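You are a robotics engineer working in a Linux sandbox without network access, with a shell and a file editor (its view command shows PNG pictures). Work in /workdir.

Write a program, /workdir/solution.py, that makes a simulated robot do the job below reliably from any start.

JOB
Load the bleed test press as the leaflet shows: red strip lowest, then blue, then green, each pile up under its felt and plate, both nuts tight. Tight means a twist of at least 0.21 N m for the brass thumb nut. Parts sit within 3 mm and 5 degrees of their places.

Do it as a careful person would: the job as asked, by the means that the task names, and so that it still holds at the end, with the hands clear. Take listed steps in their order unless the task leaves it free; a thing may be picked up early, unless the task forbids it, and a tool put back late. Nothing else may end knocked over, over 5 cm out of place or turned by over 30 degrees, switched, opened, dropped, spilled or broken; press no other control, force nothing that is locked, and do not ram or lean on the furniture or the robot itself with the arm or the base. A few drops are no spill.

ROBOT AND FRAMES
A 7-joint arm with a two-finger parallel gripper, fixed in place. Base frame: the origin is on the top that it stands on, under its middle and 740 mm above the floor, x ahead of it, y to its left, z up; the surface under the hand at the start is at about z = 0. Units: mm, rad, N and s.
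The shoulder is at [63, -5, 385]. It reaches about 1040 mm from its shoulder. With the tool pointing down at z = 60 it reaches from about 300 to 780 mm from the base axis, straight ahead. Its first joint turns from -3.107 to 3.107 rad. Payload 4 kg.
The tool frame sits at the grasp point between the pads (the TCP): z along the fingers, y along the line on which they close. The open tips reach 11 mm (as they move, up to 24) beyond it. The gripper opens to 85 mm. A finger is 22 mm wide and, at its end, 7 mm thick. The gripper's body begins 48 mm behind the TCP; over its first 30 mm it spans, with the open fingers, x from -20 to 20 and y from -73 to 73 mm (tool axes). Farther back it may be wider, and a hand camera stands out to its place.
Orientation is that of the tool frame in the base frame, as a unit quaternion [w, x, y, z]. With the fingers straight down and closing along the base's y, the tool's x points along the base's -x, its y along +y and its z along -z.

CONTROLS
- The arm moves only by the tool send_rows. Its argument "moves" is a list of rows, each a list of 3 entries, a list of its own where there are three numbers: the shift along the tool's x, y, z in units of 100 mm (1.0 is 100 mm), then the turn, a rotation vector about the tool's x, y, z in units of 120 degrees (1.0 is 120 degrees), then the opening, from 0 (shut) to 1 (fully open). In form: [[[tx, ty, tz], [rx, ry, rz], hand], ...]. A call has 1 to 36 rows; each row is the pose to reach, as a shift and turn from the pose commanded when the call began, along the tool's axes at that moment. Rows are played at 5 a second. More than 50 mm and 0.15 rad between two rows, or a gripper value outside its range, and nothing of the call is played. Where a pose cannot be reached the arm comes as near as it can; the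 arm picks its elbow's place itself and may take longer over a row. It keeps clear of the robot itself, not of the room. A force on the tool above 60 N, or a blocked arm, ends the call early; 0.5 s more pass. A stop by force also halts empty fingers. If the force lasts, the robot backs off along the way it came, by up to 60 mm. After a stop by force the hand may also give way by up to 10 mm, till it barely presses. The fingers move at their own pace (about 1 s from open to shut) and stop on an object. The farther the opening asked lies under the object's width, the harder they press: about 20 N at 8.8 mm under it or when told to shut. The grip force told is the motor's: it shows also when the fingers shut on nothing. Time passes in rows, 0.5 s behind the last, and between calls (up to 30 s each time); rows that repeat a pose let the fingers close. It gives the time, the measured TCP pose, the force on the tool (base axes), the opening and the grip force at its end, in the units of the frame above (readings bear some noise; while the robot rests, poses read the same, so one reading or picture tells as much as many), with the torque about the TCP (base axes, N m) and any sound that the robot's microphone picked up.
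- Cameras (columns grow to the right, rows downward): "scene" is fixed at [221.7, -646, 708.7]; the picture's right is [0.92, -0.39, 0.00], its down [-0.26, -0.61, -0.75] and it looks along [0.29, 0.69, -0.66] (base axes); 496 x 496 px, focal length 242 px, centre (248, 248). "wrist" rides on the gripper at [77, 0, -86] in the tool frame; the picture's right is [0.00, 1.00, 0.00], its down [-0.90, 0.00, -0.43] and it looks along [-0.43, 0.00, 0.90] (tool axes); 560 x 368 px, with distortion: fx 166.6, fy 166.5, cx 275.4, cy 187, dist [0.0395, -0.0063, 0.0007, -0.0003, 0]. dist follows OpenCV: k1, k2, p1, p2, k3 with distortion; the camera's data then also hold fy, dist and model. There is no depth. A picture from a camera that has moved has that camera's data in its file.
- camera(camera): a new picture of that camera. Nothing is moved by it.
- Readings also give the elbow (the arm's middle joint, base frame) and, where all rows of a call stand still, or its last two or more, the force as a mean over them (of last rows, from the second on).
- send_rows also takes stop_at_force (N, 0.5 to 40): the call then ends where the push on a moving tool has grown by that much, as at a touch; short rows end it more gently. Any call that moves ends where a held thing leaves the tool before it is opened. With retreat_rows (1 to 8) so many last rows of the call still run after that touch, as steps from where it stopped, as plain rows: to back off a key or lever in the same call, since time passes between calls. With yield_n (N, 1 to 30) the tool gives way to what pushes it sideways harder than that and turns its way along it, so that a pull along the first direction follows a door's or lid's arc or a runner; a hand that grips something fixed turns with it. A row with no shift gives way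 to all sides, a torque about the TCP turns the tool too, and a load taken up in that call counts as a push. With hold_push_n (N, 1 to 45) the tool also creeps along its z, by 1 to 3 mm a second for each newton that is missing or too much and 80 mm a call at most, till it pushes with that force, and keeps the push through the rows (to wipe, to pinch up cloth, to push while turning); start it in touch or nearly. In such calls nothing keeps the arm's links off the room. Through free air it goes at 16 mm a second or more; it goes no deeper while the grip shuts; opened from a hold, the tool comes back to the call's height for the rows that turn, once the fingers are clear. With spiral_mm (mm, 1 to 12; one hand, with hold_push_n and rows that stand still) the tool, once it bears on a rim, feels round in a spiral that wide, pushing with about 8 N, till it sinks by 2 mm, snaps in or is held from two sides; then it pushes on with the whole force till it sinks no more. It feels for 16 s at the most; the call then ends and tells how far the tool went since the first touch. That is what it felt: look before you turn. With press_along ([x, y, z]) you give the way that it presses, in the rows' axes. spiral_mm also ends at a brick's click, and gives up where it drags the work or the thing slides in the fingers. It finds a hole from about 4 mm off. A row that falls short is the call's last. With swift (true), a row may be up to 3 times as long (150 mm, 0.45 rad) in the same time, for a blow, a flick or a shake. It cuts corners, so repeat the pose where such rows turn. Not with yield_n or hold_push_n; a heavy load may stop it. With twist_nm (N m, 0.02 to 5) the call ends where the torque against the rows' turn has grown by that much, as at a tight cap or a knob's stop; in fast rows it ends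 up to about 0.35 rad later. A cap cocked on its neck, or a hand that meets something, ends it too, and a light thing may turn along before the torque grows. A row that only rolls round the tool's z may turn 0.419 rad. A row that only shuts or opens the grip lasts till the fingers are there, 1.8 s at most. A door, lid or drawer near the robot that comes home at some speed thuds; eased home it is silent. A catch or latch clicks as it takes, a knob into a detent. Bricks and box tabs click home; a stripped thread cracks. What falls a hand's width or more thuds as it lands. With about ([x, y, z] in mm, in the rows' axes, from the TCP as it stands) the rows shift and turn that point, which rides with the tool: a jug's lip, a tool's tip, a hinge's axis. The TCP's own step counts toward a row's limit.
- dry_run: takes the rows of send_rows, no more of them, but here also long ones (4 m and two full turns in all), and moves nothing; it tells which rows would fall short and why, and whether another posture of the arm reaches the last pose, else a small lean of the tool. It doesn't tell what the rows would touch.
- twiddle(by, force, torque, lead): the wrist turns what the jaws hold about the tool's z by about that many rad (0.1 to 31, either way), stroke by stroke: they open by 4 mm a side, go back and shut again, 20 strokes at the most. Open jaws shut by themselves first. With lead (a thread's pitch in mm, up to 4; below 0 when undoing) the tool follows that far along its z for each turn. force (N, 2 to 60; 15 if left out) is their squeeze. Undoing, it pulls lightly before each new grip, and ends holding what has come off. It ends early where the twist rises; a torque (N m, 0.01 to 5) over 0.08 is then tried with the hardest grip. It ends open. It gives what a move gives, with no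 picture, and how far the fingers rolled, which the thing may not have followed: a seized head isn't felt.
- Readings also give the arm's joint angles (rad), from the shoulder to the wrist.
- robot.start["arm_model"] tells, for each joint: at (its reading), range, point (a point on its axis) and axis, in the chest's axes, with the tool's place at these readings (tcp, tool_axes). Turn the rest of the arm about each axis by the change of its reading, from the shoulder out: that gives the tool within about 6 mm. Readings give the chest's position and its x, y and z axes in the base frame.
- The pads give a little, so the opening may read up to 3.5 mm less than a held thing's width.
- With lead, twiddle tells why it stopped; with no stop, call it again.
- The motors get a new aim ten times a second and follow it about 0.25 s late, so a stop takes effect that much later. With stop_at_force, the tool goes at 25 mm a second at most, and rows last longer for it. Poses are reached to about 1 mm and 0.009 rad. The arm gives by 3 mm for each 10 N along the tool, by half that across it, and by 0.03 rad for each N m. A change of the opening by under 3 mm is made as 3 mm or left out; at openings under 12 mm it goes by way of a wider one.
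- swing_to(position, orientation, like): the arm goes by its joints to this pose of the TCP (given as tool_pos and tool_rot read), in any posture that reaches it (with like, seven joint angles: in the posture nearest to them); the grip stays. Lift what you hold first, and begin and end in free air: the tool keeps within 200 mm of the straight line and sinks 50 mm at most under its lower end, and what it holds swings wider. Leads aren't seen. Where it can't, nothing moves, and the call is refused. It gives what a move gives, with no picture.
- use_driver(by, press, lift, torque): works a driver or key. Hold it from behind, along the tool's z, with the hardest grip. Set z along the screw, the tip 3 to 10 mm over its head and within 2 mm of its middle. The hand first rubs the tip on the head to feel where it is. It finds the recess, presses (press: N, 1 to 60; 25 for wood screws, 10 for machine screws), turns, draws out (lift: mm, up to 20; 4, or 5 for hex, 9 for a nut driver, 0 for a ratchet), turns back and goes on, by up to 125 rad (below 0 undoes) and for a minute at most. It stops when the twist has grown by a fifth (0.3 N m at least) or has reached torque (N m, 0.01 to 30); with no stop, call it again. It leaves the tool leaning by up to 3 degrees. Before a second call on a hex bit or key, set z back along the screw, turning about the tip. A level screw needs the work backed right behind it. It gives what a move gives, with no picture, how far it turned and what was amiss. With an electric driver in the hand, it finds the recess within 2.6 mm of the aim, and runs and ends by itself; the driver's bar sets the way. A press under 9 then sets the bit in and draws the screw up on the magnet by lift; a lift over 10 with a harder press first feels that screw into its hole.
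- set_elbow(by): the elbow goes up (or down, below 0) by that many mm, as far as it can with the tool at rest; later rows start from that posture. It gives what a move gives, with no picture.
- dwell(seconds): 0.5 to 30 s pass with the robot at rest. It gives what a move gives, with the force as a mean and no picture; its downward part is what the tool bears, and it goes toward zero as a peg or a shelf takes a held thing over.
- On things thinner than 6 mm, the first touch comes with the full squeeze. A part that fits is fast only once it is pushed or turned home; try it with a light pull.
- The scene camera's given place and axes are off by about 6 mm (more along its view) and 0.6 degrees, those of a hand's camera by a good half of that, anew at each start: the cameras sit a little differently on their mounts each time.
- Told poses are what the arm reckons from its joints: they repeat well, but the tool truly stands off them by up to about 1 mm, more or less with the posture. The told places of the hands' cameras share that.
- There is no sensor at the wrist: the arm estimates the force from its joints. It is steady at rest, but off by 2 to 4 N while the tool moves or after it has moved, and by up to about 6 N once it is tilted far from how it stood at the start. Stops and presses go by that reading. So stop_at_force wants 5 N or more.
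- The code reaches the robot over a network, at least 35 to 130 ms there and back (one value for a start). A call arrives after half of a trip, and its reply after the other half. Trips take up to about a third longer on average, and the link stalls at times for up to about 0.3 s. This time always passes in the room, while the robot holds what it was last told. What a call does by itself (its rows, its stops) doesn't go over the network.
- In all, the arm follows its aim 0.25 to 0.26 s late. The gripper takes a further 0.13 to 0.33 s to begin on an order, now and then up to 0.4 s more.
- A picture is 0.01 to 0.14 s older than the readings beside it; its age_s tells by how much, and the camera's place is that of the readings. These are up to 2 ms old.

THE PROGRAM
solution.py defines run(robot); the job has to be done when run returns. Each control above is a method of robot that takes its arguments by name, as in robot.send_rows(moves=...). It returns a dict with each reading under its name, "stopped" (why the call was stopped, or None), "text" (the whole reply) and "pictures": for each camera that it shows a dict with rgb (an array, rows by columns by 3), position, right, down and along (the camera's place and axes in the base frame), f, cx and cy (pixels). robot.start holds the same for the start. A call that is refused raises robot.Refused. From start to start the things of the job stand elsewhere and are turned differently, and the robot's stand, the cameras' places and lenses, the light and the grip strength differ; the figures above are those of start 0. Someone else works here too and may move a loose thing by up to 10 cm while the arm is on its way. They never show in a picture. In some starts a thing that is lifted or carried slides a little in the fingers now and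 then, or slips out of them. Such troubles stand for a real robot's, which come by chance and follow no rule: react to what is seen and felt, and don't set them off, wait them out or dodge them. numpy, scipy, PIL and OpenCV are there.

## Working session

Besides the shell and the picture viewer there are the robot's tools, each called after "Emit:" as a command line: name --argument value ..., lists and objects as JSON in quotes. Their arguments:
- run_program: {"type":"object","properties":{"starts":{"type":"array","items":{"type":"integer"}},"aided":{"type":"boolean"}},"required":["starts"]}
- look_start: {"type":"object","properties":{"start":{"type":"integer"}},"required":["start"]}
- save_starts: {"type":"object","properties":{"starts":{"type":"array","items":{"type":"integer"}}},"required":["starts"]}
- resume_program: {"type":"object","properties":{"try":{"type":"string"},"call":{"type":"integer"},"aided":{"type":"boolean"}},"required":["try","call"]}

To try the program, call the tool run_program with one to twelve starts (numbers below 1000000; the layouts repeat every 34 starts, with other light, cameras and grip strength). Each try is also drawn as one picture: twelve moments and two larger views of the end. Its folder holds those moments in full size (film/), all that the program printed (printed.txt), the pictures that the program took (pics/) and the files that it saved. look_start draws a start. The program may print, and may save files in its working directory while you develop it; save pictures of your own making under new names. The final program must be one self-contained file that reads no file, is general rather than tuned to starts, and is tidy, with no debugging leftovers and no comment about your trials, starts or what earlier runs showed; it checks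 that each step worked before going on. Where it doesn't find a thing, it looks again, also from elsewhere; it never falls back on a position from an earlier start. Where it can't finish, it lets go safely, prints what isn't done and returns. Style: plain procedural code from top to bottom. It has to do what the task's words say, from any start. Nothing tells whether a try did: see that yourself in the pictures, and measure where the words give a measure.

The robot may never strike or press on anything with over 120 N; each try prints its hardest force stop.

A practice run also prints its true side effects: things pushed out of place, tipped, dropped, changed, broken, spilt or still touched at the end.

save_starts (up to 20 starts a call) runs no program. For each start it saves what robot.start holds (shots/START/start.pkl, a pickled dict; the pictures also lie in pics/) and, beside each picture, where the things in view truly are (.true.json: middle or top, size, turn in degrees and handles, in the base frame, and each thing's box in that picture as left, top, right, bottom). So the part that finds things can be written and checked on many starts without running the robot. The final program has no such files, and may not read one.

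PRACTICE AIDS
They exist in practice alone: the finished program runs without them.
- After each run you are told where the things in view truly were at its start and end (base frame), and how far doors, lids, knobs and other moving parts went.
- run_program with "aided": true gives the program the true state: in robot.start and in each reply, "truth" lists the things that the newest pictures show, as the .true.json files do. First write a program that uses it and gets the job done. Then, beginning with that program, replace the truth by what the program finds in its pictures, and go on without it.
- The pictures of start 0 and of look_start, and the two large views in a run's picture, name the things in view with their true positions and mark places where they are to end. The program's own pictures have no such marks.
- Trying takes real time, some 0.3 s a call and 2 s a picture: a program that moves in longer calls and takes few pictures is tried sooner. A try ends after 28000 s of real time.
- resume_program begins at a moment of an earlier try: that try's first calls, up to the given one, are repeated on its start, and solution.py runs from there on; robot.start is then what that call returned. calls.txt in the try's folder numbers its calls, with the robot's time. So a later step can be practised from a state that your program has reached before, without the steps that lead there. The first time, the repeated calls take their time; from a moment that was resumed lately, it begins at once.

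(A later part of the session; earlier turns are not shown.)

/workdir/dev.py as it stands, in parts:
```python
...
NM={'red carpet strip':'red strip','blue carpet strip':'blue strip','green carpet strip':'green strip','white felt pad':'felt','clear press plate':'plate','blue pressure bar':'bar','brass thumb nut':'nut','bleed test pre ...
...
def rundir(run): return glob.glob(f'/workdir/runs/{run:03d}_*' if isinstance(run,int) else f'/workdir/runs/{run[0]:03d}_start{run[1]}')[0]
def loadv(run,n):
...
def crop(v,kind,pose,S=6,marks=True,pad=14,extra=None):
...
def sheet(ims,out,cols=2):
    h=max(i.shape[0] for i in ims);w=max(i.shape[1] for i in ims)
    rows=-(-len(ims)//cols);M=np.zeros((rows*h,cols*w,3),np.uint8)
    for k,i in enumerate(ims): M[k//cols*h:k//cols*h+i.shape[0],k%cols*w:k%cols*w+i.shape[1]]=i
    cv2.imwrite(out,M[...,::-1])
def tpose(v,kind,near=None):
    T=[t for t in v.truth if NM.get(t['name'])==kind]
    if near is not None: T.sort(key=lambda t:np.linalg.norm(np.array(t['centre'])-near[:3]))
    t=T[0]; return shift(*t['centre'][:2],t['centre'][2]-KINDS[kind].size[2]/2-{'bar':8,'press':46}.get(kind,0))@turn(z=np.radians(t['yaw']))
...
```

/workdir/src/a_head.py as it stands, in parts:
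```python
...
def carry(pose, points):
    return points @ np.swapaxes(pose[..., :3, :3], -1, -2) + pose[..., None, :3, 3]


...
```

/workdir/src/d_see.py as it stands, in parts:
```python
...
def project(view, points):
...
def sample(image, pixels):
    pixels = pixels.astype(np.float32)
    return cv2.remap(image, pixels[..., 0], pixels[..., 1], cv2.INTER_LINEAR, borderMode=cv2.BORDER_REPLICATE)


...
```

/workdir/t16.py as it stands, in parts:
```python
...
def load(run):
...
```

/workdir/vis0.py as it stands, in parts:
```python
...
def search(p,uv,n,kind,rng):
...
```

Emit:
run_program --starts '[35,37,39,41,43,45,47,49,51,53,55,57]' --aided true

```text
start 35: the program ran to its end; ended at 1586 s after 772 calls; force stops 0; side effects: press nut1 on the floor; picture: runs/031_start35/film.png
truly, at the start (base frame, mm): red carpet strip middle [555.0, 307.0, 23.0], turned -6.0 degrees; white felt pad middle [670.0, 217.0, 19.0], turned -6.0 degrees; clear press plate middle [169.0, 204.0, 20.0], turned 0.0 degrees; blue carpet strip middle [563.0, 385.0, 23.0], turned -6.0 degrees; white felt pad middle [678.0, 294.0, 19.0], turned -6.0 degrees; clear press plate middle [168.0, 294.0, 20.0], turned 0.0 degrees; green carpet strip middle [547.0, 230.0, 23.0], turned -6.0 degrees; white felt pad middle [686.0, 372.0, 19.0], turned -6.0 degrees; clear press plate middle [168.0, 384.0, 20.0], turned 0.0 degrees; blue pressure bar middle [342.0, 367.0, 13.0], turned -17.0 degrees; brass thumb nut middle [483.0, -11.0, 8.0], turned -37.0 degrees; brass thumb nut middle [288.0, 101.0, 8.0], turned -80.0 degrees; leaflet middle [411.0, 548.0, 133.0], turned -3.0 degrees; plate board middle [168.0, 294.0, 9.0], turned 0.0 degrees; bleed test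 press middle [380.0, 250.0, 55.0], turned 0.0 degrees
truly, at the end (base frame, mm): red carpet strip middle [380.0, 250.0, 23.0], turned 0.0 degrees; white felt pad middle [382.0, 250.0, 31.0], turned 0.0 degrees; clear press plate middle [381.0, 249.0, 75.0], turned 0.0 degrees; blue carpet strip middle [380.0, 250.0, 43.0], turned 0.0 degrees; white felt pad middle [381.0, 250.0, 51.0], turned 0.0 degrees; clear press plate middle [379.0, 249.0, 35.0], turned 0.0 degrees; green carpet strip middle [380.0, 250.0, 63.0], turned 0.0 degrees; clear press plate middle [380.0, 250.0, 55.0], turned 0.0 degrees; blue pressure bar middle [380.0, 249.0, 90.0], turned 0.0 degrees; brass thumb nut middle [438.0, 250.0, 103.0], turned -56.0 degrees; specimen board middle [616.0, 301.0, 9.0], turned -6.0 degrees; bleed test press middle [380.0, 250.0, 55.0], turned 0.0 degrees; leaflet middle [411.0, 548.0, 133.0], turned -3.0 degrees
(*a, **k); report(r, *a, **k); return r
  File "solution.py", line 965, in search_nut
    spots = [found for z in range(-12, 96, 3) for found in spot(views, "nut", point, 130, z, fixed_blocks(), 3)]
                                                           ~~~~^^^^^^^^^^^^^^^^^^^^^^^^^^^^^^^^^^^^^^^^^^^^^^^^
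  File "solution.py", line 1408, in g
    r = f(*a, **k); report(r, *a, **k); return r
  File "solution.py", line 493, in spot
    pose = shift(*points[cell][:2], underside) @ turn(z=yaws[np.argmax(scores[:, cell[0], cell[1]])])
                                                                       ~~~~~~^^^^^^^^^^^^^^^^^^^^^
IndexError: index 12 is out of bounds for axis 1 with size 1

t=1585 [red strip cross 0.30] red strip@142 red strip@218 [felt swing 0.32] felt@334 felt@417 [plate cross 0.23] plate@537 [blue strip cross 0.46] blue strip@657 blue strip@733 [plate cross 0.39] plate@876 plate@950 [felt down 0.85] felt@1086 [nut cross 0.68] nut@1260 nut@1360 nut@1457 [nut cross 0.83]

start 37: the program ran to its end; ended at 481 s after 227 calls; force stops 0; side effects: none; picture: runs/031_start37/film.png
truly, at the start (base frame, mm): red carpet strip middle [626.0, 109.0, 23.0], turned 3.0 degrees; white felt pad middle [754.0, 37.0, 19.0], turned 3.0 degrees; clear press plate middle [201.0, 20.0, 20.0], turned 5.0 degrees; blue carpet strip middle [622.0, 187.0, 23.0], turned 3.0 degrees; white felt pad middle [750.0, 115.0, 19.0], turned 3.0 degrees; clear press plate middle [194.0, 110.0, 20.0], turned 5.0 degrees; green carpet strip middle [630.0, 31.0, 23.0], turned 3.0 degrees; white felt pad middle [746.0, 193.0, 19.0], turned 3.0 degrees; clear press plate middle [187.0, 200.0, 20.0], turned 5.0 degrees; blue pressure bar middle [425.0, 273.0, 13.0], turned -147.0 degrees; brass thumb nut middle [323.0, 14.0, 8.0], turned -2.0 degrees; brass thumb nut middle [393.0, 56.0, 8.0], turned 7.0 degrees; leaflet middle [443.0, 455.0, 133.0], turned -1.0 degrees; bleed test press middle [430.0, 150.0, 55.0], turned 0.0 degrees; specimen board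 middle [688.0, 112.0, 9.0], turned 3.0 degrees
truly, at the end (base frame, mm): red carpet strip middle [431.0, 149.0, 24.0], turned 0.0 degrees; white felt pad middle [430.0, 150.0, 31.0], turned 0.0 degrees; clear press plate middle [201.0, 20.0, 20.0], turned 5.0 degrees; blue carpet strip middle [432.0, 72.0, 21.0], turned -4.0 degrees; white felt pad middle [750.0, 115.0, 19.0], turned 3.0 degrees; clear press plate middle [194.0, 110.0, 20.0], turned 5.0 degrees; green carpet strip middle [630.0, 31.0, 23.0], turned 3.0 degrees; white felt pad middle [746.0, 193.0, 19.0], turned 3.0 degrees; clear press plate middle [431.0, 150.0, 35.0], turned 0.0 degrees; blue pressure bar middle [425.0, 273.0, 13.0], turned -147.0 degrees; brass thumb nut middle [323.0, 14.0, 8.0], turned -2.0 degrees; brass thumb nut middle [393.0, 56.0, 8.0], turned 7.0 degrees; bleed test press middle [430.0, 150.0, 55.0], turned 0.0 degrees; leaflet middle [443.0, 455.0, 133.0], turned -1.0 degrees; plate board middle [194.0, 110.0, 9.0], turned 5.0 degrees; specimen board middle [688.0, 112.0, 9.0], turned 3.0 degrees
Not done: blue strip, felt, plate, green strip, felt, plate, bar, tightening the nuts. Reason: a blue strip was not found.
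t=480 [red strip swing 0.08] red strip@143 [blue strip cross 0.57]

start 39: the program ran to its end; ended at 361 s after 176 calls; force stops 0; side effects: none; picture: runs/031_start39/film.png
truly, at the start (base frame, mm): red carpet strip middle [550.0, 311.0, 23.0], turned 50.0 degrees; white felt pad middle [689.0, 356.0, 19.0], turned 50.0 degrees; clear press plate middle [323.0, -19.0, 20.0], turned 43.0 degrees; blue carpet strip middle [490.0, 361.0, 23.0], turned 50.0 degrees; white felt pad middle [629.0, 406.0, 19.0], turned 50.0 degrees; clear press plate middle [261.0, 46.0, 20.0], turned 43.0 degrees; green carpet strip middle [610.0, 261.0, 23.0], turned 50.0 degrees; white felt pad middle [569.0, 456.0, 19.0], turned 50.0 degrees; clear press plate middle [200.0, 112.0, 20.0], turned 43.0 degrees; blue pressure bar middle [690.0, 80.0, 13.0], turned -34.0 degrees; brass thumb nut middle [415.0, -51.0, 8.0], turned 148.0 degrees; brass thumb nut middle [501.0, 9.0, 8.0], turned -18.0 degrees; bleed test press middle [445.0, 163.0, 55.0], turned 45.0 degrees; specimen board middle [590.0, 359.0, 9.0], turned 50.0 degrees; leaflet middle [263.0, 432.0, 133.0], turned 45.0 degrees; plate board middle [261.0, 46.0, 9.0], turned 43.0 degrees
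truly, at the end (base frame, mm): white felt pad middle [689.0, 356.0, 19.0], turned 50.0 degrees; clear press plate middle [446.0, 162.0, 35.0], turned 45.0 degrees; blue carpet strip middle [496.0, 115.0, 6.0], turned 45.0 degrees; white felt pad middle [629.0, 406.0, 19.0], turned 50.0 degrees; clear press plate middle [261.0, 46.0, 20.0], turned 43.0 degrees; green carpet strip middle [610.0, 261.0, 23.0], turned 50.0 degrees; white felt pad middle [445.0, 163.0, 31.0], turned 45.0 degrees; clear press plate middle [200.0, 112.0, 20.0], turned 43.0 degrees; blue pressure bar middle [690.0, 80.0, 13.0], turned -34.0 degrees; brass thumb nut middle [415.0, -51.0, 8.0], turned 148.0 degrees; brass thumb nut middle [501.0, 9.0, 8.0], turned -18.0 degrees; strip holder middle [981.0, -93.0, 33.0], turned -45.0 degrees; bleed test press middle [445.0, 163.0, 55.0], turned 45.0 degrees; strip holder middle [1022.0, -52.0, 33.0], turned -45.0 degrees; strip holder middle [1063.0, -11.0, 33.0], turned -45.0 degrees; specimen board middle [590.0, 359.0, 9.0], turned 50.0 degrees
Not done: blue strip, felt, plate, green strip, felt, plate, bar, tightening the nuts. Reason: a blue strip was not found.
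t=361 [blue strip cross 0.78]

start 41: the program ran to its end; ended at 1385 s after 634 calls; force stops 0; side effects: none; picture: runs/031_start41/film.png
truly, at the start (base frame, mm): red carpet strip middle [642.0, 143.0, 23.0], turned 16.0 degrees; white felt pad middle [782.0, 102.0, 19.0], turned 16.0 degrees; clear press plate middle [206.0, 140.0, 20.0], turned 12.0 degrees; blue carpet strip middle [621.0, 218.0, 23.0], turned 16.0 degrees; white felt pad middle [761.0, 177.0, 19.0], turned 16.0 degrees; clear press plate middle [187.0, 228.0, 20.0], turned 12.0 degrees; green carpet strip middle [663.0, 68.0, 23.0], turned 16.0 degrees; white felt pad middle [740.0, 252.0, 19.0], turned 16.0 degrees; clear press plate middle [168.0, 316.0, 20.0], turned 12.0 degrees; blue pressure bar middle [447.0, 340.0, 13.0], turned 16.0 degrees; brass thumb nut middle [469.0, 64.0, 8.0], turned -96.0 degrees; brass thumb nut middle [350.0, 24.0, 8.0], turned 170.0 degrees; bleed test press middle [430.0, 200.0, 55.0], turned 0.0 degrees; specimen board middle [701.0, 160.0, 9.0], turned 16.0 degrees; strip holder middle [628.0, -360.0, 33.0], turned -90.0 degrees
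truly, at the end (base frame, mm): red carpet strip middle [430.0, 200.0, 23.0], turned 0.0 degrees; white felt pad middle [430.0, 202.0, 70.0], turned 0.0 degrees; clear press plate middle [432.0, 139.0, 13.0], turned 0.0 degrees; blue carpet strip middle [430.0, 200.0, 43.0], turned 0.0 degrees; white felt pad middle [431.0, 200.0, 31.0], turned 0.0 degrees; clear press plate middle [430.0, 200.0, 55.0], turned 0.0 degrees; green carpet strip middle [432.0, 203.0, 63.0], turned 0.0 degrees; white felt pad middle [431.0, 201.0, 51.0], turned 0.0 degrees; clear press plate middle [430.0, 200.0, 35.0], turned 0.0 degrees; blue pressure bar middle [447.0, 340.0, 13.0], turned 16.0 degrees; brass thumb nut middle [469.0, 64.0, 8.0], turned -96.0 degrees; brass thumb nut middle [350.0, 24.0, 8.0], turned 170.0 degrees; bleed test press middle [430.0, 200.0, 55.0], turned 0.0 degrees; plate board middle [187.0, 228.0, 9.0], turned 12.0 degrees; specimen board middle [701.0, 160.0, 9.0], turned 16.0 degrees; leaflet middle [470.0, 510.0, 133.0], turned 2.0 degrees
Not done: plate, bar, tightening the nuts. Reason: a plate could not be put in.
t=1385 [red strip cross 0.72] red strip@134 [felt cross 0.18] felt@392 [green strip down 0.32] green strip@536 [plate cross 0.55] plate@653 plate@701 plate@751 plate@802 plate@851 plate@900 plate@949 plate@1003 plate@1056 plate@1109 plate@1163 plate@1216 plate@1269 plate@1321 plate@1374

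start 43: the program ran to its end; ended at 1491 s after 787 calls; force stops 0; side effects: none; picture: runs/031_start43/film.png
truly, at the start (base frame, mm): red carpet strip middle [641.0, 175.0, 23.0], turned 8.0 degrees; white felt pad middle [775.0, 116.0, 19.0], turned 8.0 degrees; clear press plate middle [207.0, 40.0, 20.0], turned -7.0 degrees; blue carpet strip middle [630.0, 252.0, 23.0], turned 8.0 degrees; white felt pad middle [764.0, 193.0, 19.0], turned 8.0 degrees; clear press plate middle [219.0, 129.0, 20.0], turned -7.0 degrees; green carpet strip middle [652.0, 98.0, 23.0], turned 8.0 degrees; white felt pad middle [753.0, 270.0, 19.0], turned 8.0 degrees; clear press plate middle [230.0, 218.0, 20.0], turned -7.0 degrees; blue pressure bar middle [405.0, 264.0, 13.0], turned 2.0 degrees; brass thumb nut middle [610.0, -94.0, 8.0], turned -30.0 degrees; brass thumb nut middle [440.0, 26.0, 8.0], turned -108.0 degrees; bleed test press middle [430.0, 150.0, 55.0], turned 0.0 degrees; specimen board middle [703.0, 184.0, 9.0], turned 8.0 degrees
truly, at the end (base frame, mm): red carpet strip middle [429.0, 150.0, 23.0], turned 0.0 degrees; white felt pad middle [430.0, 150.0, 31.0], turned 0.0 degrees; clear press plate middle [429.0, 150.0, 75.0], turned 0.0 degrees; blue carpet strip middle [430.0, 150.0, 43.0], turned 0.0 degrees; white felt pad middle [432.0, 149.0, 71.0], turned 1.0 degrees; clear press plate middle [430.0, 150.0, 55.0], turned 0.0 degrees; green carpet strip middle [430.0, 150.0, 63.0], turned 1.0 degrees; white felt pad middle [430.0, 150.0, 51.0], turned 0.0 degrees; clear press plate middle [430.0, 150.0, 35.0], turned 0.0 degrees; blue pressure bar middle [430.0, 150.0, 91.0], turned 0.0 degrees; brass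 thumb nut middle [372.0, 149.0, 95.0], turned -94.0 degrees; brass thumb nut middle [488.0, 150.0, 95.0], turned -166.0 degrees; bleed test press middle [430.0, 150.0, 55.0], turned 0.0 degrees; plate board middle [219.0, 129.0, 9.0], turned -7.0 degrees; leaflet middle [489.0, 425.0, 133.0], turned -1.0 degrees; specimen board middle [703.0, 184.0, 9.0], turned 8.0 degrees
The press is loaded and both nuts are tight.
t=1490 [plate cross 0.23] plate@340 plate@420 [green strip swing 0.72] green strip@536 [felt cross 0.99] felt@631 [bar cross 0.28] bar@740 nut@844 [nut down 0.72] nut@920

start 45: the program ran to its end; ended at 1438 s after 755 calls; force stops 0; side effects: none; picture: runs/031_start45/film.png
truly, at the start (base frame, mm): red carpet strip middle [602.0, 177.0, 23.0], turned -2.0 degrees; white felt pad middle [724.0, 96.0, 19.0], turned -2.0 degrees; clear press plate middle [212.0, 133.0, 20.0], turned 10.0 degrees; blue carpet strip middle [605.0, 255.0, 23.0], turned -2.0 degrees; white felt pad middle [726.0, 174.0, 19.0], turned -2.0 degrees; clear press plate middle [195.0, 221.0, 20.0], turned 10.0 degrees; green carpet strip middle [600.0, 99.0, 23.0], turned -2.0 degrees; white felt pad middle [728.0, 252.0, 19.0], turned -2.0 degrees; clear press plate middle [179.0, 310.0, 20.0], turned 10.0 degrees; blue pressure bar middle [460.0, 338.0, 13.0], turned 4.0 degrees; brass thumb nut middle [435.0, 121.0, 8.0], turned 178.0 degrees; brass thumb nut middle [342.0, 360.0, 8.0], turned -155.0 degrees; specimen board middle [664.0, 176.0, 9.0], turned -2.0 degrees; bleed test press middle [430.0, 250.0, 55.0], turned 0.0 degrees; strip holder middle [628.0, -310.0, 33.0], turned -90.0 degrees
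truly, at the end (base frame, mm): clear press plate middle [430.0, 250.0, 75.0], turned -1.0 degrees; white felt pad middle [430.0, 250.0, 51.0], turned 0.0 degrees; clear press plate middle [429.0, 250.0, 55.0], turned 0.0 degrees; green carpet strip middle [430.0, 250.0, 63.0], turned 0.0 degrees; clear press plate middle [430.0, 250.0, 35.0], turned 0.0 degrees; blue pressure bar middle [430.0, 249.0, 91.0], turned 0.0 degrees; brass thumb nut middle [-650.0, 359.0, 14.0], turned 1.0 degrees; brass thumb nut middle [488.0, 250.0, 96.0], turned -32.0 degrees; bleed test press middle [430.0, 250.0, 55.0], turned 0.0 degrees; plate board middle [195.0, 221.0, 9.0], turned 10.0 degrees; leaflet middle [440.0, 550.0, 133.0], turned -5.0 degrees; specimen board middle [665.0, 176.0, 9.0], turned -1.0 degrees
Not done: tightening the nuts. Reason: a nut could not be gripped on its post.
t=1438 [red strip down 0.95] red strip@131 [plate cross 0.19] plate@412 plate@492 plate@576 plate@652 [green strip swing 0.41] green strip@770 bar@945 [bar down 0.67] bar@1002

start 47: the program ran to its end; ended at 835 s after 403 calls; force stops 0; side effects: none; picture: runs/031_start47/film.png
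truly, at the start (base frame, mm): red carpet strip middle [351.0, 124.0, 23.0], turned -142.0 degrees; white felt pad middle [205.0, 110.0, 19.0], turned -142.0 degrees; clear press plate middle [584.0, 444.0, 20.0], turned -119.0 degrees; blue carpet strip middle [399.0, 63.0, 23.0], turned -142.0 degrees; white felt pad middle [253.0, 48.0, 19.0], turned -142.0 degrees; clear press plate middle [663.0, 400.0, 20.0], turned -119.0 degrees; green carpet strip middle [303.0, 186.0, 23.0], turned -142.0 degrees; white felt pad middle [301.0, -14.0, 19.0], turned -142.0 degrees; clear press plate middle [742.0, 356.0, 20.0], turned -119.0 degrees; blue pressure bar middle [584.0, 51.0, 13.0], turned -123.0 degrees; brass thumb nut middle [409.0, 321.0, 8.0], turned 148.0 degrees; brass thumb nut middle [418.0, 233.0, 8.0], turned -109.0 degrees; leaflet middle [780.0, 19.0, 133.0], turned -134.0 degrees; bleed test press middle [545.0, 191.0, 55.0], turned -135.0 degrees; specimen board middle [302.0, 86.0, 9.0], turned -142.0 degrees
truly, at the end (base frame, mm): white felt pad middle [205.0, 110.0, 19.0], turned -142.0 degrees; clear press plate middle [545.0, 191.0, 35.0], turned -135.0 degrees; blue carpet strip middle [545.0, 191.0, 43.0], turned -135.0 degrees; white felt pad middle [544.0, 191.0, 51.0], turned -135.0 degrees; clear press plate middle [544.0, 191.0, 55.0], turned -135.0 degrees; green carpet strip middle [483.0, 257.0, 6.0], turned -132.0 degrees; white felt pad middle [545.0, 190.0, 31.0], turned -135.0 degrees; clear press plate middle [742.0, 356.0, 20.0], turned -119.0 degrees; blue pressure bar middle [584.0, 51.0, 13.0], turned -123.0 degrees; brass thumb nut middle [409.0, 321.0, 8.0], turned 148.0 degrees; brass thumb nut middle [417.0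, 233.0, 8.0], turned -109.0 degrees; specimen board middle [302.0, 86.0, 9.0], turned -142.0 degrees; bleed test press middle [545.0, 191.0, 55.0], turned -135.0 degrees
Not done: green strip, felt, plate, bar, tightening the nuts. Reason: a green strip was not found.
t=834 [plate cross 0.72] plate@216 [felt cross 0.84] felt@360 felt@412 felt@492 felt@567 felt@645 [green strip cross 0.60]

start 49: the program ran to its end; ended at 1464 s after 775 calls; force stops 0; side effects: none; picture: runs/031_start49/film.png
truly, at the start (base frame, mm): red carpet strip middle [548.0, 105.0, 23.0], turned -6.0 degrees; white felt pad middle [663.0, 15.0, 19.0], turned -6.0 degrees; clear press plate middle [189.0, 75.0, 20.0], turned -5.0 degrees; blue carpet strip middle [555.0, 182.0, 23.0], turned -6.0 degrees; white felt pad middle [671.0, 92.0, 19.0], turned -6.0 degrees; clear press plate middle [197.0, 165.0, 20.0], turned -5.0 degrees; green carpet strip middle [540.0, 27.0, 23.0], turned -6.0 degrees; white felt pad middle [679.0, 170.0, 19.0], turned -6.0 degrees; clear press plate middle [205.0, 254.0, 20.0], turned -5.0 degrees; blue pressure bar middle [371.0, 330.0, 13.0], turned -3.0 degrees; brass thumb nut middle [391.0, 46.0, 8.0], turned 25.0 degrees; brass thumb nut middle [408.0, 116.0, 8.0], turned -19.0 degrees; bleed test press middle [380.0, 200.0, 55.0], turned 0.0 degrees; specimen board middle [609.0, 99.0, 9.0], turned -6.0 degrees; plate board middle [197.0, 165.0, 9.0], turned -5.0 degrees; leaflet middle [466.0, 494.0, 133.0], turned -7.0 degrees
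truly, at the end (base frame, mm): clear press plate middle [380.0, 200.0, 75.0], turned 0.0 degrees; blue carpet strip middle [381.0, 200.0, 43.0], turned 0.0 degrees; white felt pad middle [379.0, 200.0, 51.0], turned 0.0 degrees; clear press plate middle [380.0, 200.0, 55.0], turned 0.0 degrees; clear press plate middle [379.0, 199.0, 35.0], turned 0.0 degrees; blue pressure bar middle [380.0, 200.0, 90.0], turned 1.0 degrees; brass thumb nut middle [438.0, 200.0, 95.0], turned -64.0 degrees; brass thumb nut middle [322.0, 199.0, 95.0], turned -31.0 degrees; bleed test press middle [380.0, 200.0, 55.0], turned 0.0 degrees; plate board middle [197.0, 165.0, 9.0], turned -5.0 degrees; leaflet middle [466.0, 494.0, 133.0], turned -7.0 degrees; specimen board middle [609.0, 99.0, 9.0], turned -6.0 degrees
The press is loaded and both nuts are tight.
t=1463 [felt cross 0.11] felt@185 felt@262 [green strip down 0.09] green strip@516 [plate down 0.53] plate@613 [bar down 0.27] bar@673 [nut cross 0.56] nut@759 [nut cross 0.02] nut@872

start 51: the program ran to its end; ended at 1866 s after 892 calls; force stops 0; side effects: none; picture: runs/031_start51/film.png
truly, at the start (base frame, mm): red carpet strip middle [652.0, 221.0, 23.0], turned -5.0 degrees; white felt pad middle [769.0, 133.0, 19.0], turned -5.0 degrees; clear press plate middle [242.0, 120.0, 20.0], turned 23.0 degrees; blue carpet strip middle [659.0, 299.0, 23.0], turned -5.0 degrees; white felt pad middle [775.0, 210.0, 19.0], turned -5.0 degrees; clear press plate middle [207.0, 204.0, 20.0], turned 23.0 degrees; green carpet strip middle [645.0, 143.0, 23.0], turned -5.0 degrees; white felt pad middle [782.0, 288.0, 19.0], turned -5.0 degrees; clear press plate middle [173.0, 287.0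, 20.0], turned 23.0 degrees; blue pressure bar middle [459.0, 301.0, 13.0], turned 170.0 degrees; brass thumb nut middle [485.0, 113.0, 8.0], turned 164.0 degrees; brass thumb nut middle [343.0, -7.0, 8.0], turned 88.0 degrees; strip holder middle [628.0, -360.0, 33.0], turned -90.0 degrees; strip holder middle [686.0, -360.0, 33.0], turned -90.0 degrees; strip holder middle [744.0, -360.0, 33.0], turned -90.0 degrees; bleed test press middle [430.0, 200.0, 55.0], turned 0.0 degrees
truly, at the end (base frame, mm): red carpet strip middle [430.0, 199.0, 23.0], turned 0.0 degrees; white felt pad middle [430.0, 200.0, 31.0], turned 0.0 degrees; clear press plate middle [430.0, 200.0, 75.0], turned -1.0 degrees; blue carpet strip middle [432.0, 200.0, 43.0], turned 0.0 degrees; white felt pad middle [429.0, 199.0, 51.0], turned 0.0 degrees; clear press plate middle [430.0, 200.0, 55.0], turned 0.0 degrees; green carpet strip middle [430.0, 200.0, 63.0], turned 0.0 degrees; white felt pad middle [429.0, 200.0, 70.0], turned 0.0 degrees; clear press plate middle [430.0, 200.0, 35.0], turned 0.0 degrees; blue pressure bar middle [458.0, 88.0, 14.0], turned -166.0 degrees; brass thumb nut middle [495.0, 111.0, 8.0], turned 164.0 degrees; brass thumb nut middle [343.0, -7.0, 8.0], turned 88.0 degrees; bleed test press middle [430.0, 200.0, 55.0], turned 0.0 degrees; plate board middle [207.0, 204.0, 9.0], turned 23.0 degrees; specimen board middle [714.0, 216.0, 9.0], turned -5.0 degrees; leaflet middle [408.0, 460.0, 133.0], turned 2.0 degrees
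Not done: bar, tightening the nuts. Reason: a bar could not be put in.
t=1866 [felt cross 0.47] felt@190 felt@271 felt@354 [green strip swing 0.05] green strip@631 [felt cross 0.01] felt@746 [bar cross 0.63] bar@890 bar@956 bar@1024 bar@1092 bar@1167 bar@1239 bar@1303 bar@1367 bar@1442 bar@1514 bar@1580 bar@1647 bar@1721 bar@1794 bar@1859

start 53: the program ran to its end; ended at 2089 s after 1033 calls; force stops 0; side effects: none; picture: runs/031_start53/film.png
truly, at the start (base frame, mm): red carpet strip middle [605.0, 259.0, 23.0], turned 12.0 degrees; white felt pad middle [742.0, 209.0, 19.0], turned 12.0 degrees; clear press plate middle [222.0, 129.0, 20.0], turned 7.0 degrees; blue carpet strip middle [588.0, 336.0, 23.0], turned 12.0 degrees; white felt pad middle [726.0, 286.0, 19.0], turned 12.0 degrees; clear press plate middle [211.0, 218.0, 20.0], turned 7.0 degrees; green carpet strip middle [621.0, 183.0, 23.0], turned 12.0 degrees; white felt pad middle [709.0, 362.0, 19.0], turned 12.0 degrees; clear press plate middle [199.0, 308.0, 20.0], turned 7.0 degrees; blue pressure bar middle [381.0, 376.0, 13.0], turned 18.0 degrees; brass thumb nut middle [494.0, 126.0, 8.0], turned -48.0 degrees; brass thumb nut middle [343.0, 67.0, 8.0], turned 148.0 degrees; strip holder middle [628.0, -310.0, 33.0], turned -90.0 degrees; strip holder middle [686.0, -310.0, 33.0], turned -90.0 degrees; strip holder middle [744.0, -310.0, 33.0], turned -90.0 degrees; blue fade strip middle [628.0, -415.0, 56.0], turned -90.0 degrees
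truly, at the end (base frame, mm): red carpet strip middle [430.0, 250.0, 23.0], turned 0.0 degrees; white felt pad middle [430.0, 250.0, 31.0], turned 0.0 degrees; clear press plate middle [430.0, 249.0, 75.0], turned 0.0 degrees; clear press plate middle [430.0, 250.0, 55.0], turned 0.0 degrees; green carpet strip middle [430.0, 250.0, 63.0], turned 0.0 degrees; clear press plate middle [430.0, 250.0, 35.0], turned 0.0 degrees; blue pressure bar middle [431.0, 249.0, 91.0], turned 0.0 degrees; brass thumb nut middle [372.0, 250.0, 95.0], turned -130.0 degrees; brass thumb nut middle [488.0, 250.0, 95.0], turned 80.0 degrees; bleed test press middle [430.0, 250.0, 55.0], turned 0.0 degrees; plate board middle [209.0, 218.0, 9.0], turned 6.0 degrees; leaflet middle [442.0, 569.0, 133.0], turned 0.0 degrees; specimen board middle [665.0, 273.0, 9.0], turned 12.0 degrees
The press is loaded and both nuts are tight.
t=2089 [felt swing 0.11] felt@189 [plate cross 0.02] plate@311 [plate cross 0.80] plate@490 felt@545 felt@604 felt@695 [blue strip cross 0.98] blue strip@751 [felt cross 0.39] felt@829 felt@904 plate@1020 felt@1170 [bar down 0.98] bar@1269 [nut swing 0.18] nut@1359 [nut down 0.81] nut@1473

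start 55: the program ran to its end; ended at 512 s after 284 calls; force stops 0; side effects: none; picture: runs/031_start55/film.png
truly, at the start (base frame, mm): red carpet strip middle [592.0, 131.0, 23.0], turned -6.0 degrees; white felt pad middle [706.0, 40.0, 19.0], turned -6.0 degrees; clear press plate middle [194.0, 88.0, 20.0], turned -7.0 degrees; blue carpet strip middle [601.0, 209.0, 23.0], turned -6.0 degrees; white felt pad middle [715.0, 117.0, 19.0], turned -6.0 degrees; clear press plate middle [205.0, 177.0, 20.0], turned -7.0 degrees; green carpet strip middle [583.0, 54.0, 23.0], turned -6.0 degrees; white felt pad middle [724.0, 195.0, 19.0], turned -6.0 degrees; clear press plate middle [216.0, 267.0, 20.0], turned -7.0 degrees; blue pressure bar middle [435.0, 253.0, 13.0], turned -19.0 degrees; brass thumb nut middle [388.0, 21.0, 8.0], turned 118.0 degrees; brass thumb nut middle [335.0, -25.0, 8.0], turned -177.0 degrees; strip holder middle [578.0, -410.0, 33.0], turned -90.0 degrees; strip holder middle [636.0, -410.0, 33.0], turned -90.0 degrees; specimen board middle [654.0, 124.0, 9.0], turned -6.0 degrees
truly, at the end (base frame, mm): red carpet strip middle [380.0, 150.0, 23.0], turned 0.0 degrees; white felt pad middle [379.0, 150.0, 31.0], turned 0.0 degrees; clear press plate middle [194.0, 88.0, 20.0], turned -7.0 degrees; blue carpet strip middle [379.0, 151.0, 43.0], turned 0.0 degrees; white felt pad middle [379.0, 149.0, 51.0], turned 0.0 degrees; clear press plate middle [381.0, 150.0, 55.0], turned -180.0 degrees; green carpet strip middle [381.0, 83.0, 6.0], turned -4.0 degrees; white felt pad middle [724.0, 195.0, 19.0], turned -6.0 degrees; clear press plate middle [380.0, 150.0, 35.0], turned 0.0 degrees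; blue pressure bar middle [435.0, 253.0, 13.0], turned -19.0 degrees; brass thumb nut middle [388.0, 21.0, 8.0], turned 118.0 degrees; brass thumb nut middle [335.0, -25.0, 8.0], turned -177.0 degrees; specimen board middle [654.0, 124.0, 9.0], turned -6.0 degrees; bleed test press middle [380.0, 150.0, 55.0], turned 0.0 degrees
Not done: green strip, felt, plate, bar, tightening the nuts. Reason: a green strip was not found.
t=511 [felt swing 0.87] felt@310 [green strip cross 0.66]

start 57: the program ran to its end; ended at 698 s after 336 calls; force stops 0; side effects: none; picture: runs/031_start57/film.png
truly, at the start (base frame, mm): red carpet strip middle [593.0, 212.0, 23.0], turned -2.0 degrees; white felt pad middle [715.0, 130.0, 19.0], turned -2.0 degrees; clear press plate middle [221.0, 40.0, 20.0], turned 10.0 degrees; blue carpet strip middle [596.0, 290.0, 23.0], turned -2.0 degrees; white felt pad middle [717.0, 208.0, 19.0], turned -2.0 degrees; clear press plate middle [206.0, 128.0, 20.0], turned 10.0 degrees; green carpet strip middle [591.0, 134.0, 23.0], turned -2.0 degrees; white felt pad middle [720.0, 286.0, 19.0], turned -2.0 degrees; clear press plate middle [190.0, 217.0, 20.0], turned 10.0 degrees; blue pressure bar middle [295.0, 299.0, 13.0], turned -4.0 degrees; brass thumb nut middle [420.0, -7.0, 8.0], turned 127.0 degrees; brass thumb nut middle [500.0, 1.0, 8.0], turned 107.0 degrees; leaflet middle [413.0, 485.0, 133.0], turned -4.0 degrees; plate board middle [206.0, 128.0, 9.0], turned 10.0 degrees
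truly, at the end (base frame, mm): clear press plate middle [221.0, 40.0, 20.0], turned 10.0 degrees; blue carpet strip middle [430.0, 199.0, 43.0], turned 0.0 degrees; white felt pad middle [430.0, 199.0, 51.0], turned 0.0 degrees; clear press plate middle [430.0, 199.0, 55.0], turned 0.0 degrees; green carpet strip middle [432.0, 126.0, 6.0], turned 0.0 degrees; white felt pad middle [720.0, 286.0, 19.0], turned -2.0 degrees; clear press plate middle [430.0, 200.0, 35.0], turned 0.0 degrees; blue pressure bar middle [295.0, 299.0, 13.0], turned -4.0 degrees; brass thumb nut middle [420.0, -7.0, 8.0], turned 127.0 degrees; brass thumb nut middle [500.0, 1.0, 8.0], turned 107.0 degrees; specimen board middle [655.0, 210.0, 9.0], turned -2.0 degrees; bleed test press middle [430.0, 200.0, 55.0], turned 0.0 degrees; leaflet middle [413.0, 485.0, 133.0], turned -4.0 degrees
Not done: green strip, felt, plate, bar, tightening the nuts. Reason: a green strip was not found.
t=697 [red strip down 0.66] red strip@133 [felt down 0.89] felt@196 [plate cross 0.27] plate@282 [plate cross 0.39] plate@486 plate@563 [green strip cross 0.74]
```

```bash
cd /workdir && grep -n "nut\|NUT\|SOUND\|WORK\|STOP" runs/031_start45/log.txt | awk -F: '$1>0' | sed -n '/PLAN nut/,$p' | head -42 | cut -d: -f2- | cut -c1-190
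```

```text
1002.7 PLAN nut cost 0 lean -0 along 0 side 0 (341.8 358.0 0.0 y0.0 t0.0)
1002.7 PLAN nut cost 0 lean -0 along 0 side 0 (433.8 122.0 0.0 y0.0 t0.0)
1009.6 PLAN nut cost 0 lean -0 along 0 side 0 (341.8 358.0 0.0 y0.0 t0.0)
1016.5   fit locate nut v 112 (341.1 359.6 0.0 y0.0 t0.0) s0.69 m0.69 err[-0.9 -0.4 z0.0 y0.0] tilt 0
1016.5 PLAN nut cost 0 lean -0 along 0 side 0 (341.1 359.6 0.0 y0.0 t0.0)
1019.5   fit locate nut v 113 (341.8 360.3 0.0 y0.0 t0.0) s0.94 m0.94 err[-0.2 0.3 z0.0 y0.0] tilt 0
1027.8 PICK nut True op 27.9 grip 27.6 tip 3.6
1030.3   fit measure_hold nut v 114 (488.1 131.1 133.6 y-0.0 t0.3) s0.94 m0.94 err[1.1 0.1 z1.6 y0.0] tilt 0
1030.3   fit measure_hold nut v 114 (488.2 131.1 133.7 y-0.0 t0.5) s0.94 m0.94 err[1.2 0.1 z1.7 y0.0] tilt 0
1030.3   fit measure_hold nut v 114 (488.3 131.1 133.8 y-0.0 t0.5) s0.94 m0.94 err[1.3 0.1 z1.8 y0.0] tilt 0
1038.0   STOP stopped in row 16: the force on the tool changed by as much  (487.9 249.8 128.3 y0.1 t0.2) F [4.3, -0.5, 0.7] T -0.06 op 27.9  ['feel_to', 'work_down']
1043.3   STOP stopped in row 11: the force on the tool changed by as much  (488.1 249.6 122.5 y-0.0 t0.3) F [1.8, -1.1, 0.6] T -0.07 op 27.5  ['lower_onto_posts', 'put_in']
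1045.9 PUT nut True
1047.4 PLAN nut cost 0 lean -0 along 0 side 0 (433.8 122.0 0.0 y0.0 t0.0)
1050.3   fit locate nut v 115 (433.6 122.2 0.0 y0.0 t0.0) s0.89 m0.89 err[-0.4 1.2 z-3.0 y0.0] tilt 45
1050.3 PLAN nut cost 0 lean -0 along 0 side 0 (433.6 122.2 0.0 y0.0 t0.0)
1053.2   fit locate nut v 116 (432.8 122.1 0.0 y0.0 t0.0) s0.50 m0.50 err[-1.2 1.1 z-3.0 y0.0] tilt 45
1062.3 PICK nut True op 29.2 grip 29.7 tip 2.9
1065.0   fit measure_hold nut v 117 (372.8 131.8 134.5 y0.1 t3.4) s0.67 m0.67 err[1.3 0.8 z-0.5 y0.0] tilt 46
1065.0   fit measure_hold nut v 117 (372.7 131.8 135.4 y0.0 t8.1) s0.75 m0.75 err[1.8 1.0 z0.4 y0.0] tilt 46
1065.0   fit measure_hold nut v 117 (372.5 131.8 135.8 y-0.1 t10.8) s0.62 m0.62 err[1.8 1.0 z0.7 y0.0] tilt 46
1074.4   STOP stopped in row 13: the force on the tool changed by as much  (372.3 248.9 136.4 y0.1 t0.9) F [0.8, -0.4, 0.1] T -0.01 op 29.2  ['feel_to', 'work_down']
1077.5   STOP stopped in row 8: the force on the tool changed by as much a (372.9 250.1 136.0 y0.0 t0.6) F [2.5, 0.8, 0.7] T -0.07 op 29.2  ['feel_to', 'work_down']
1084.2   STOP stopped in row 9: the force on the tool changed by as much a (374.6 249.5 134.5 y0.0 t0.5) F [0.9, -0.3, -0.8] T -0.13 op 29.2  ['feel_to', 'work_down']
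1087.2   STOP stopped in row 7: the force on the tool changed by as much a (374.5 249.7 134.8 y-0.0 t0.4) F [2.0, 0.7, 0.7] T -0.18 op 29.2  ['feel_to', 'work_down']
1093.2   STOP stopped in row 5: the force on the tool changed by as much a (371.5 248.1 137.2 y-0.3 t0.7) F [0.8, -0.4, 0.9] T -0.19 op 28.9  ['feel_to', 'work_down']
1096.1   STOP stopped in row 8: the force on the tool changed by as much a (371.3 248.8 137.1 y0.1 t0.6) F [2.4, 0.2, 1.7] T -0.21 op 28.9  ['feel_to', 'work_down']
1103.1   STOP stopped in row 11: the force on the tool changed by as much  (373.0 250.7 134.7 y-0.0 t0.7) F [0.9, 1.1, 0.8] T -0.17 op 28.9  ['feel_to', 'work_down']
1106.2   STOP stopped in row 8: the force on the tool changed by as much a (373.1 251.7 134.5 y0.0 t0.6) F [3.6, 1.3, 0.7] T -0.06 op 28.9  ['feel_to', 'work_down']
1111.8   STOP stopped in row 4: the force on the tool changed by as much a (370.7 247.3 137.2 y0.0 t0.8) F [1.4, -0.5, 1.8] T -0.21 op 28.9  ['feel_to', 'work_down']
1114.8   STOP stopped in row 8: the force on the tool changed by as much a (371.0 247.3 137.2 y0.0 t0.6) F [0.1, -0.2, 1.4] T -0.16 op 28.9  ['feel_to', 'work_down']
1114.8 WORK 103.0 None
1117.7   fit measure_hold nut v 118 (371.5 131.6 131.0 y0.0 t1.5) s0.50 m0.50 err[0.2 1.8 z-6.0 y0.0] tilt 62
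1117.7   fit measure_hold nut v 118 (372.0 131.1 136.5 y0.0 t4.9) s0.50 m0.50 err[1.7 1.0 z-0.5 y0.0] tilt 62
1117.7   fit measure_hold nut v 118 (370.5 131.0 136.7 y-0.1 t13.1) s0.57 m0.57 err[1.4 1.0 z-0.5 y0.0] tilt 62
1127.9   STOP stopped in row 16: the force on the tool changed by as much  (374.0 249.9 134.3 y0.0 t0.4) F [4.6, 1.9, 0.3] T -0.1 op 28.9  ['feel_to', 'work_down']
1131.9   STOP stopped in row 5: the force on the tool changed by as much a (373.9 249.5 134.3 y-0.1 t0.5) F [2.5, 2.0, 0.5] T -0.09 op 28.9  ['lower_onto_posts', 'put_in']
1134.4 PUT nut True
```

```bash
cd /workdir && sed -n '/DROP plate cross u 0.55/,$p' runs/031_start41/log.txt | grep -v "fit search\|fit survey\|SURVEY" | head -12 | cut -c1-170; echo; sed -n '/DROP bar/,$p' runs/031_start51/log.txt | grep -v "fit search\|fit survey\|SURVEY" | head -36 | cut -c1-170; python3 drops.py 31 47 45 53 | cut -c1-150
```

```text
 610.6 DROP plate cross u 0.55 (430.5 147.1 133.3 y0.5 t0.3)
 653.0 FOUND plate (432.3 140.0 11.6 y0.2 t31.6) err[0.3 0.1 z0.7 y0.2] tilt 22
 653.0   fit see_top felt v 64 (430.4 201.9 69.0 y0.7 t0.0) s0.82 m0.82 err[0.4 -0.1 z1.0 y0.7] tilt 0
 660.4 PLAN plate NONE (432.3 140.0 11.6 y0.2 t31.6)
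 660.4 DRAGPLAN plate cost inf [-19.4 -72.4] (430.2 159.5 64.6 y0.0 t180.0)
 665.6 DRAGGED (430.5 147.2 175.0 y-104.1 t0.1) [1.4, -0.2, 0.8]
 665.6 PICK plate False op 0.0 grip 23.5 
 701.8 FOUND plate (432.4 139.9 11.1 y0.3 t31.3) err[0.5 -0.2 z0.2 y0.3] tilt 22
 701.8   fit see_top felt v 72 (430.4 201.9 69.0 y0.6 t0.0) s0.81 m0.81 err[0.4 -0.1 z1.0 y0.6] tilt 0
 709.8 PLAN plate NONE (432.4 139.9 11.1 y0.3 t31.3)
 709.8 DRAGPLAN plate cost inf [-19.4 -72.4] (426.6 159.5 64.0 y0.0 t180.0)
 715.3 DRAGGED (432.3 140.2 175.1 y-105.6 t0.2) [1.6, 0.2, 1.0]

 849.0 DROP bar cross u 0.63 (428.8 155.1 131.9 y0.3 t0.2)
 890.1 FOUND bar (454.6 92.9 17.0 y17.3 t0.0) err[-1.7 -0.6 z17.0 y0.3] tilt 180
 895.7 PLAN bar cost 0 lean -0 along 0 side 0 (454.6 92.9 17.0 y17.3 t0.0)
 903.0   fit locate bar v 100 (454.6 93.6 17.0 y17.1 t0.0) s0.89 m0.89 err[-1.5 0.0 z17.0 y0.1] tilt 180
 903.0 PLAN bar cost 0 lean -0 along 0 side 0 (454.6 93.6 17.0 y17.1 t0.0)
 905.5   fit locate bar v 101 (455.1 93.3 17.0 y17.2 t0.0) s1.00 m1.00 err[-1.0 -0.4 z17.0 y0.2] tilt 180
 914.7 PICK bar False op 30.0 grip 0.0 
 956.6 FOUND bar (454.5 93.4 17.0 y17.3 t0.0) err[-1.7 -0.1 z17.0 y0.3] tilt 180
 963.6 PLAN bar cost 0 lean -0 along 0 side 0 (454.5 93.4 17.0 y17.3 t0.0)
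 970.5   fit locate bar v 110 (454.6 93.3 17.0 y17.3 t0.0) s0.89 m0.89 err[-1.5 -0.2 z17.0 y0.3] tilt 180
 970.5 PLAN bar cost 0 lean -0 along 0 side 0 (454.6 93.3 17.0 y17.3 t0.0)
 972.9   fit locate bar v 111 (454.8 93.5 17.0 y17.2 t0.0) s1.00 m1.00 err[-1.3 -0.1 z17.0 y0.2] tilt 180
 982.1 PICK bar False op 30.0 grip 0.1 
1024.0 FOUND bar (454.5 93.2 17.0 y17.3 t0.0) err[-1.6 -0.3 z17.0 y0.3] tilt 180
1031.2 PLAN bar cost 0 lean -0 along 0 side 0 (454.5 93.2 17.0 y17.3 t0.0)
1038.1   fit locate bar v 120 (454.7 93.6 17.0 y17.2 t0.0) s0.89 m0.89 err[-1.4 -0.0 z17.0 y0.2] tilt 180
1038.1 PLAN bar cost 0 lean -0 along 0 side 0 (454.7 93.6 17.0 y17.2 t0.0)
1040.6   fit locate bar v 121 (455.0 93.5 17.0 y17.1 t0.0) s1.00 m1.00 err[-1.1 -0.2 z17.0 y0.1] tilt 180
1050.9 PICK bar False op 30.0 grip 0.0 
1092.8 FOUND bar (454.5 93.2 17.0 y17.3 t0.0) err[-1.6 -0.3 z17.0 y0.3] tilt 180
1100.5 PLAN bar cost 0 lean -0 along 0 side 0 (454.5 93.2 17.0 y17.3 t0.0)
1100.5 DRAGPLAN bar cost 0 [ 19.4 -72.4] (454.5 93.2 78.1 y0.0 t180.0)
1123.2 DRAGGED (474.3 23.6 24.2 y-0.1 t0.3) [-3.1, 3.8, 7.7]
1123.2 PICK bar False op 0.0 grip 17.4 
1167.7 FOUND bar (457.3 85.0 16.2 y14.4 t47.0) err[-1.5 -0.3 z13.6 y0.4] tilt 133
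1175.4 PLAN bar cost 2 lean -0 along 0 side 0 (457.3 85.0 16.2 y14.4 t47.0)
1185.4   fit locate bar v 138 (457.4 85.0 16.1 y14.6 t47.0) s0.96 m0.96 err[-1.3 -0.3 z13.6 y0.6] tilt 133
1185.4 PLAN bar cost 2 lean -0 along 0 side 0 (457.4 85.0 16.1 y14.6 t47.0)
1187.9   fit locate bar v 139 (457.9 85.7 16.7 y14.4 t47.0) s0.96 m0.96 err[-0.7 0.5 z14.1 y0.4] tilt 133
1198.8 PICK bar False op 30.0 grip 0.0 
1239.1 FOUND bar (457.1 84.9 16.2 y14.4 t47.3) err[-1.6 -0.3 z13.6 y0.4] tilt 133
1247.3 PLAN bar cost 2 lean -0 along 0 side 0 (457.1 84.9 16.2 y14.4 t47.3)
1251.5   fit locate bar v 148 (457.8 84.9 15.9 y14.7 t47.3) s0.92 m0.92 err[-1.0 -0.6 z13.3 y0.7] tilt 133
1251.5 PLAN bar cost 2 lean -0 along 0 side 0 (457.8 84.9 15.9 y14.7 t47.3)
1254.0   fit locate bar v 149 (457.3 85.6 16.8 y14.4 t47.3) s0.89 m0.89 err[-1.2 0.7 z14.2 y0.4] tilt 133
1264.0 PICK bar False op 30.0 grip 0.2 
47 t192 plate cross u 0.72  z9t9/171 OK
47 t335 felt cross u 0.84  z12t36/38 drag z12t42/38 drag z0t0/0 nopick z0t0/0 drag z0t0/0 OK
47 t758 green strip cross u 0.60 
45 t107 red strip down u 0.95  z18t0/0 OK
45 t370 plate cross u 0.19  z9t23/18 drag z10t19/19 nopick z8t0/19 drag z0t0/0 OK
45 t728 green strip swing u 0.41  z9t14/13 OK
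45 t945 real bar z0t0/0
45 t978 bar down u 0.67  z78t0/0 OK
53 t143 felt swing u 0.11  z17t0/0 OK
53 t268 plate cross u 0.02  z8t7/8 OK
53 t466 plate cross u 0.80  z0t0/180 TOP nopick z49t0/0 TOP nopick z49t0/0 TOP z17t0/0 TOP
53 t728 blue strip cross u 0.98  z38t0/0
53 t788 felt cross u 0.39  z8t0/0 drag z8t0/0 OK
53 t1020 real plate z0t0/180 OK
53 t1170 real felt z69t0/0 OK
53 t1244 bar down u 0.98  z78t0/0
53 t1302 nut swing u 0.18  z0t0/0 OK
53 t1419 nut down u 0.81  z95t0/0
```

```bash
cd /workdir && python3 - <<'E'
import glob,re,numpy as np
A=[]
for f in sorted(glob.glob('runs/02[1-9]_*/log.txt')+glob.glob('runs/031_*/log.txt')):
    L=open(f).read().split('\n'); last=None
    for l in L:
        m=re.search(r'fit locate nut.* s(\S+) m(\S+) err.*tilt (\d+)',l)
        if m: last=(float(m.group(2)),int(m.group(3)))
        m=re.search(r'PICK nut True op (\S+)',l)
        if m and last: A.append((*last,float(m.group(1)),f[5:16]))
print(len(A)); print(sorted(A)[:14]); print(np.percentile([a[2] for a in A],[0,1,5,50,95,99,100]), sorted(A,key=lambda a:-a[2])[:5])
E
cat > t47.py <<'E'
from dev import *
ims=[]
for run,kind in (((29,52),'red strip'),((31,37),'blue strip'),((31,39),'blue strip'),((31,47),'green strip'),((31,55),'green strip'),((31,57),'green strip')):
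    N=len(glob.glob(rundir(run)+'/v*.pkl'))
    ns=[n for n in range(N) if pickle.load(open(rundir(run)+f'/v{n:03d}.pkl','rb'))['by'][:2]==['look_round','find_again']][-4:]
    out=[]
    for n in ns:
        v=loadv(run,n)
        try: p=tpose(v,kind)
        except: continue
        t=[t for t in v.truth if NM.get(t['name'])==kind][0]
        c=sample(v.rgb,project(v,carry(p,np.array([[(x,y,9) for x in range(-25,26,5) for y in (-5,0,5)]]))))[0]
        c=np.median(c,0); out.append(np.round(np.r_[c/c.sum(),c.mean()],3))
        if n in ns[:3:2]: ims.append(crop(v,kind,p,3,False,25))
    print(run,ns,t['centre'],t['tilt'],*out)
sheet(ims,'pics/a.png',4)
E
python3 t47.py
```

```text
94
[(0.5, 45, 29.2, '031_start45'), (0.56, 46, 28.4, '031_start49'), (0.67, 0, 26.8, '021_start6/'), (0.69, 0, 26.8, '026_start11'), (0.72, 0, 27.6, '021_start6/'), (0.75, 0, 27.5, '031_start43'), (0.75, 0, 27.7, '025_start0/'), (0.75, 0, 27.9, '021_start11'), (0.78, 0, 27.5, '026_start11'), (0.78, 0, 28.1, '027_start30'), (0.78, 180, 27.1, '025_start3/'), (0.78, 180, 28.1, '025_start3/'), (0.81, 0, 27.2, '021_start2/'), (0.81, 0, 27.2, '025_start9/')]
[26.7   26.7   26.8   27.6   28.1   28.456 29.2  ] [(0.5, 45, 29.2, '031_start45'), (0.56, 46, 28.4, '031_start49'), (0.94, 0, 28.1, '021_start13'), (0.89, 0, 28.1, '021_start14'), (0.88, 0, 28.1, '021_start4/')]
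(29, 52) [17, 18, 19, 20] [492.0, 119.0, 20.0] 90 [0.43 0.3  0.27 0.49] [0.52 0.25 0.23 0.4 ] [0.5  0.25 0.25 0.44] [0.41 0.34 0.25 0.27]
(31, 37) [38, 39, 40, 41] [432.0, 72.0, 21.0] 109 [0.4  0.34 0.26 0.31] [0.41 0.34 0.25 0.28] [0.38 0.34 0.28 0.39] [0.31 0.29 0.41 0.46]
(31, 39) [] [432.0, 72.0, 21.0] 109
(31, 47) [85, 86, 87, 88] [483.0, 257.0, 6.0] 180 [0.4  0.34 0.26 0.64] [0.4  0.34 0.26 0.64] [0.4  0.34 0.26 0.56] [0.41 0.34 0.25 0.62]
(31, 55) [49, 50, 51, 52] [381.0, 83.0, 6.0] 180 [0.41 0.34 0.25 0.61] [0.41 0.34 0.25 0.59] [0.4  0.34 0.25 0.53] [0.4  0.34 0.26 0.59]
(31, 57) [58, 59, 60, 61] [591.0, 134.0, 23.0] 0 [0.34 0.34 0.33 0.25] [0.29 0.42 0.29 0.33] [0.29 0.42 0.29 0.32] [0.3  0.41 0.29 0.34]
```

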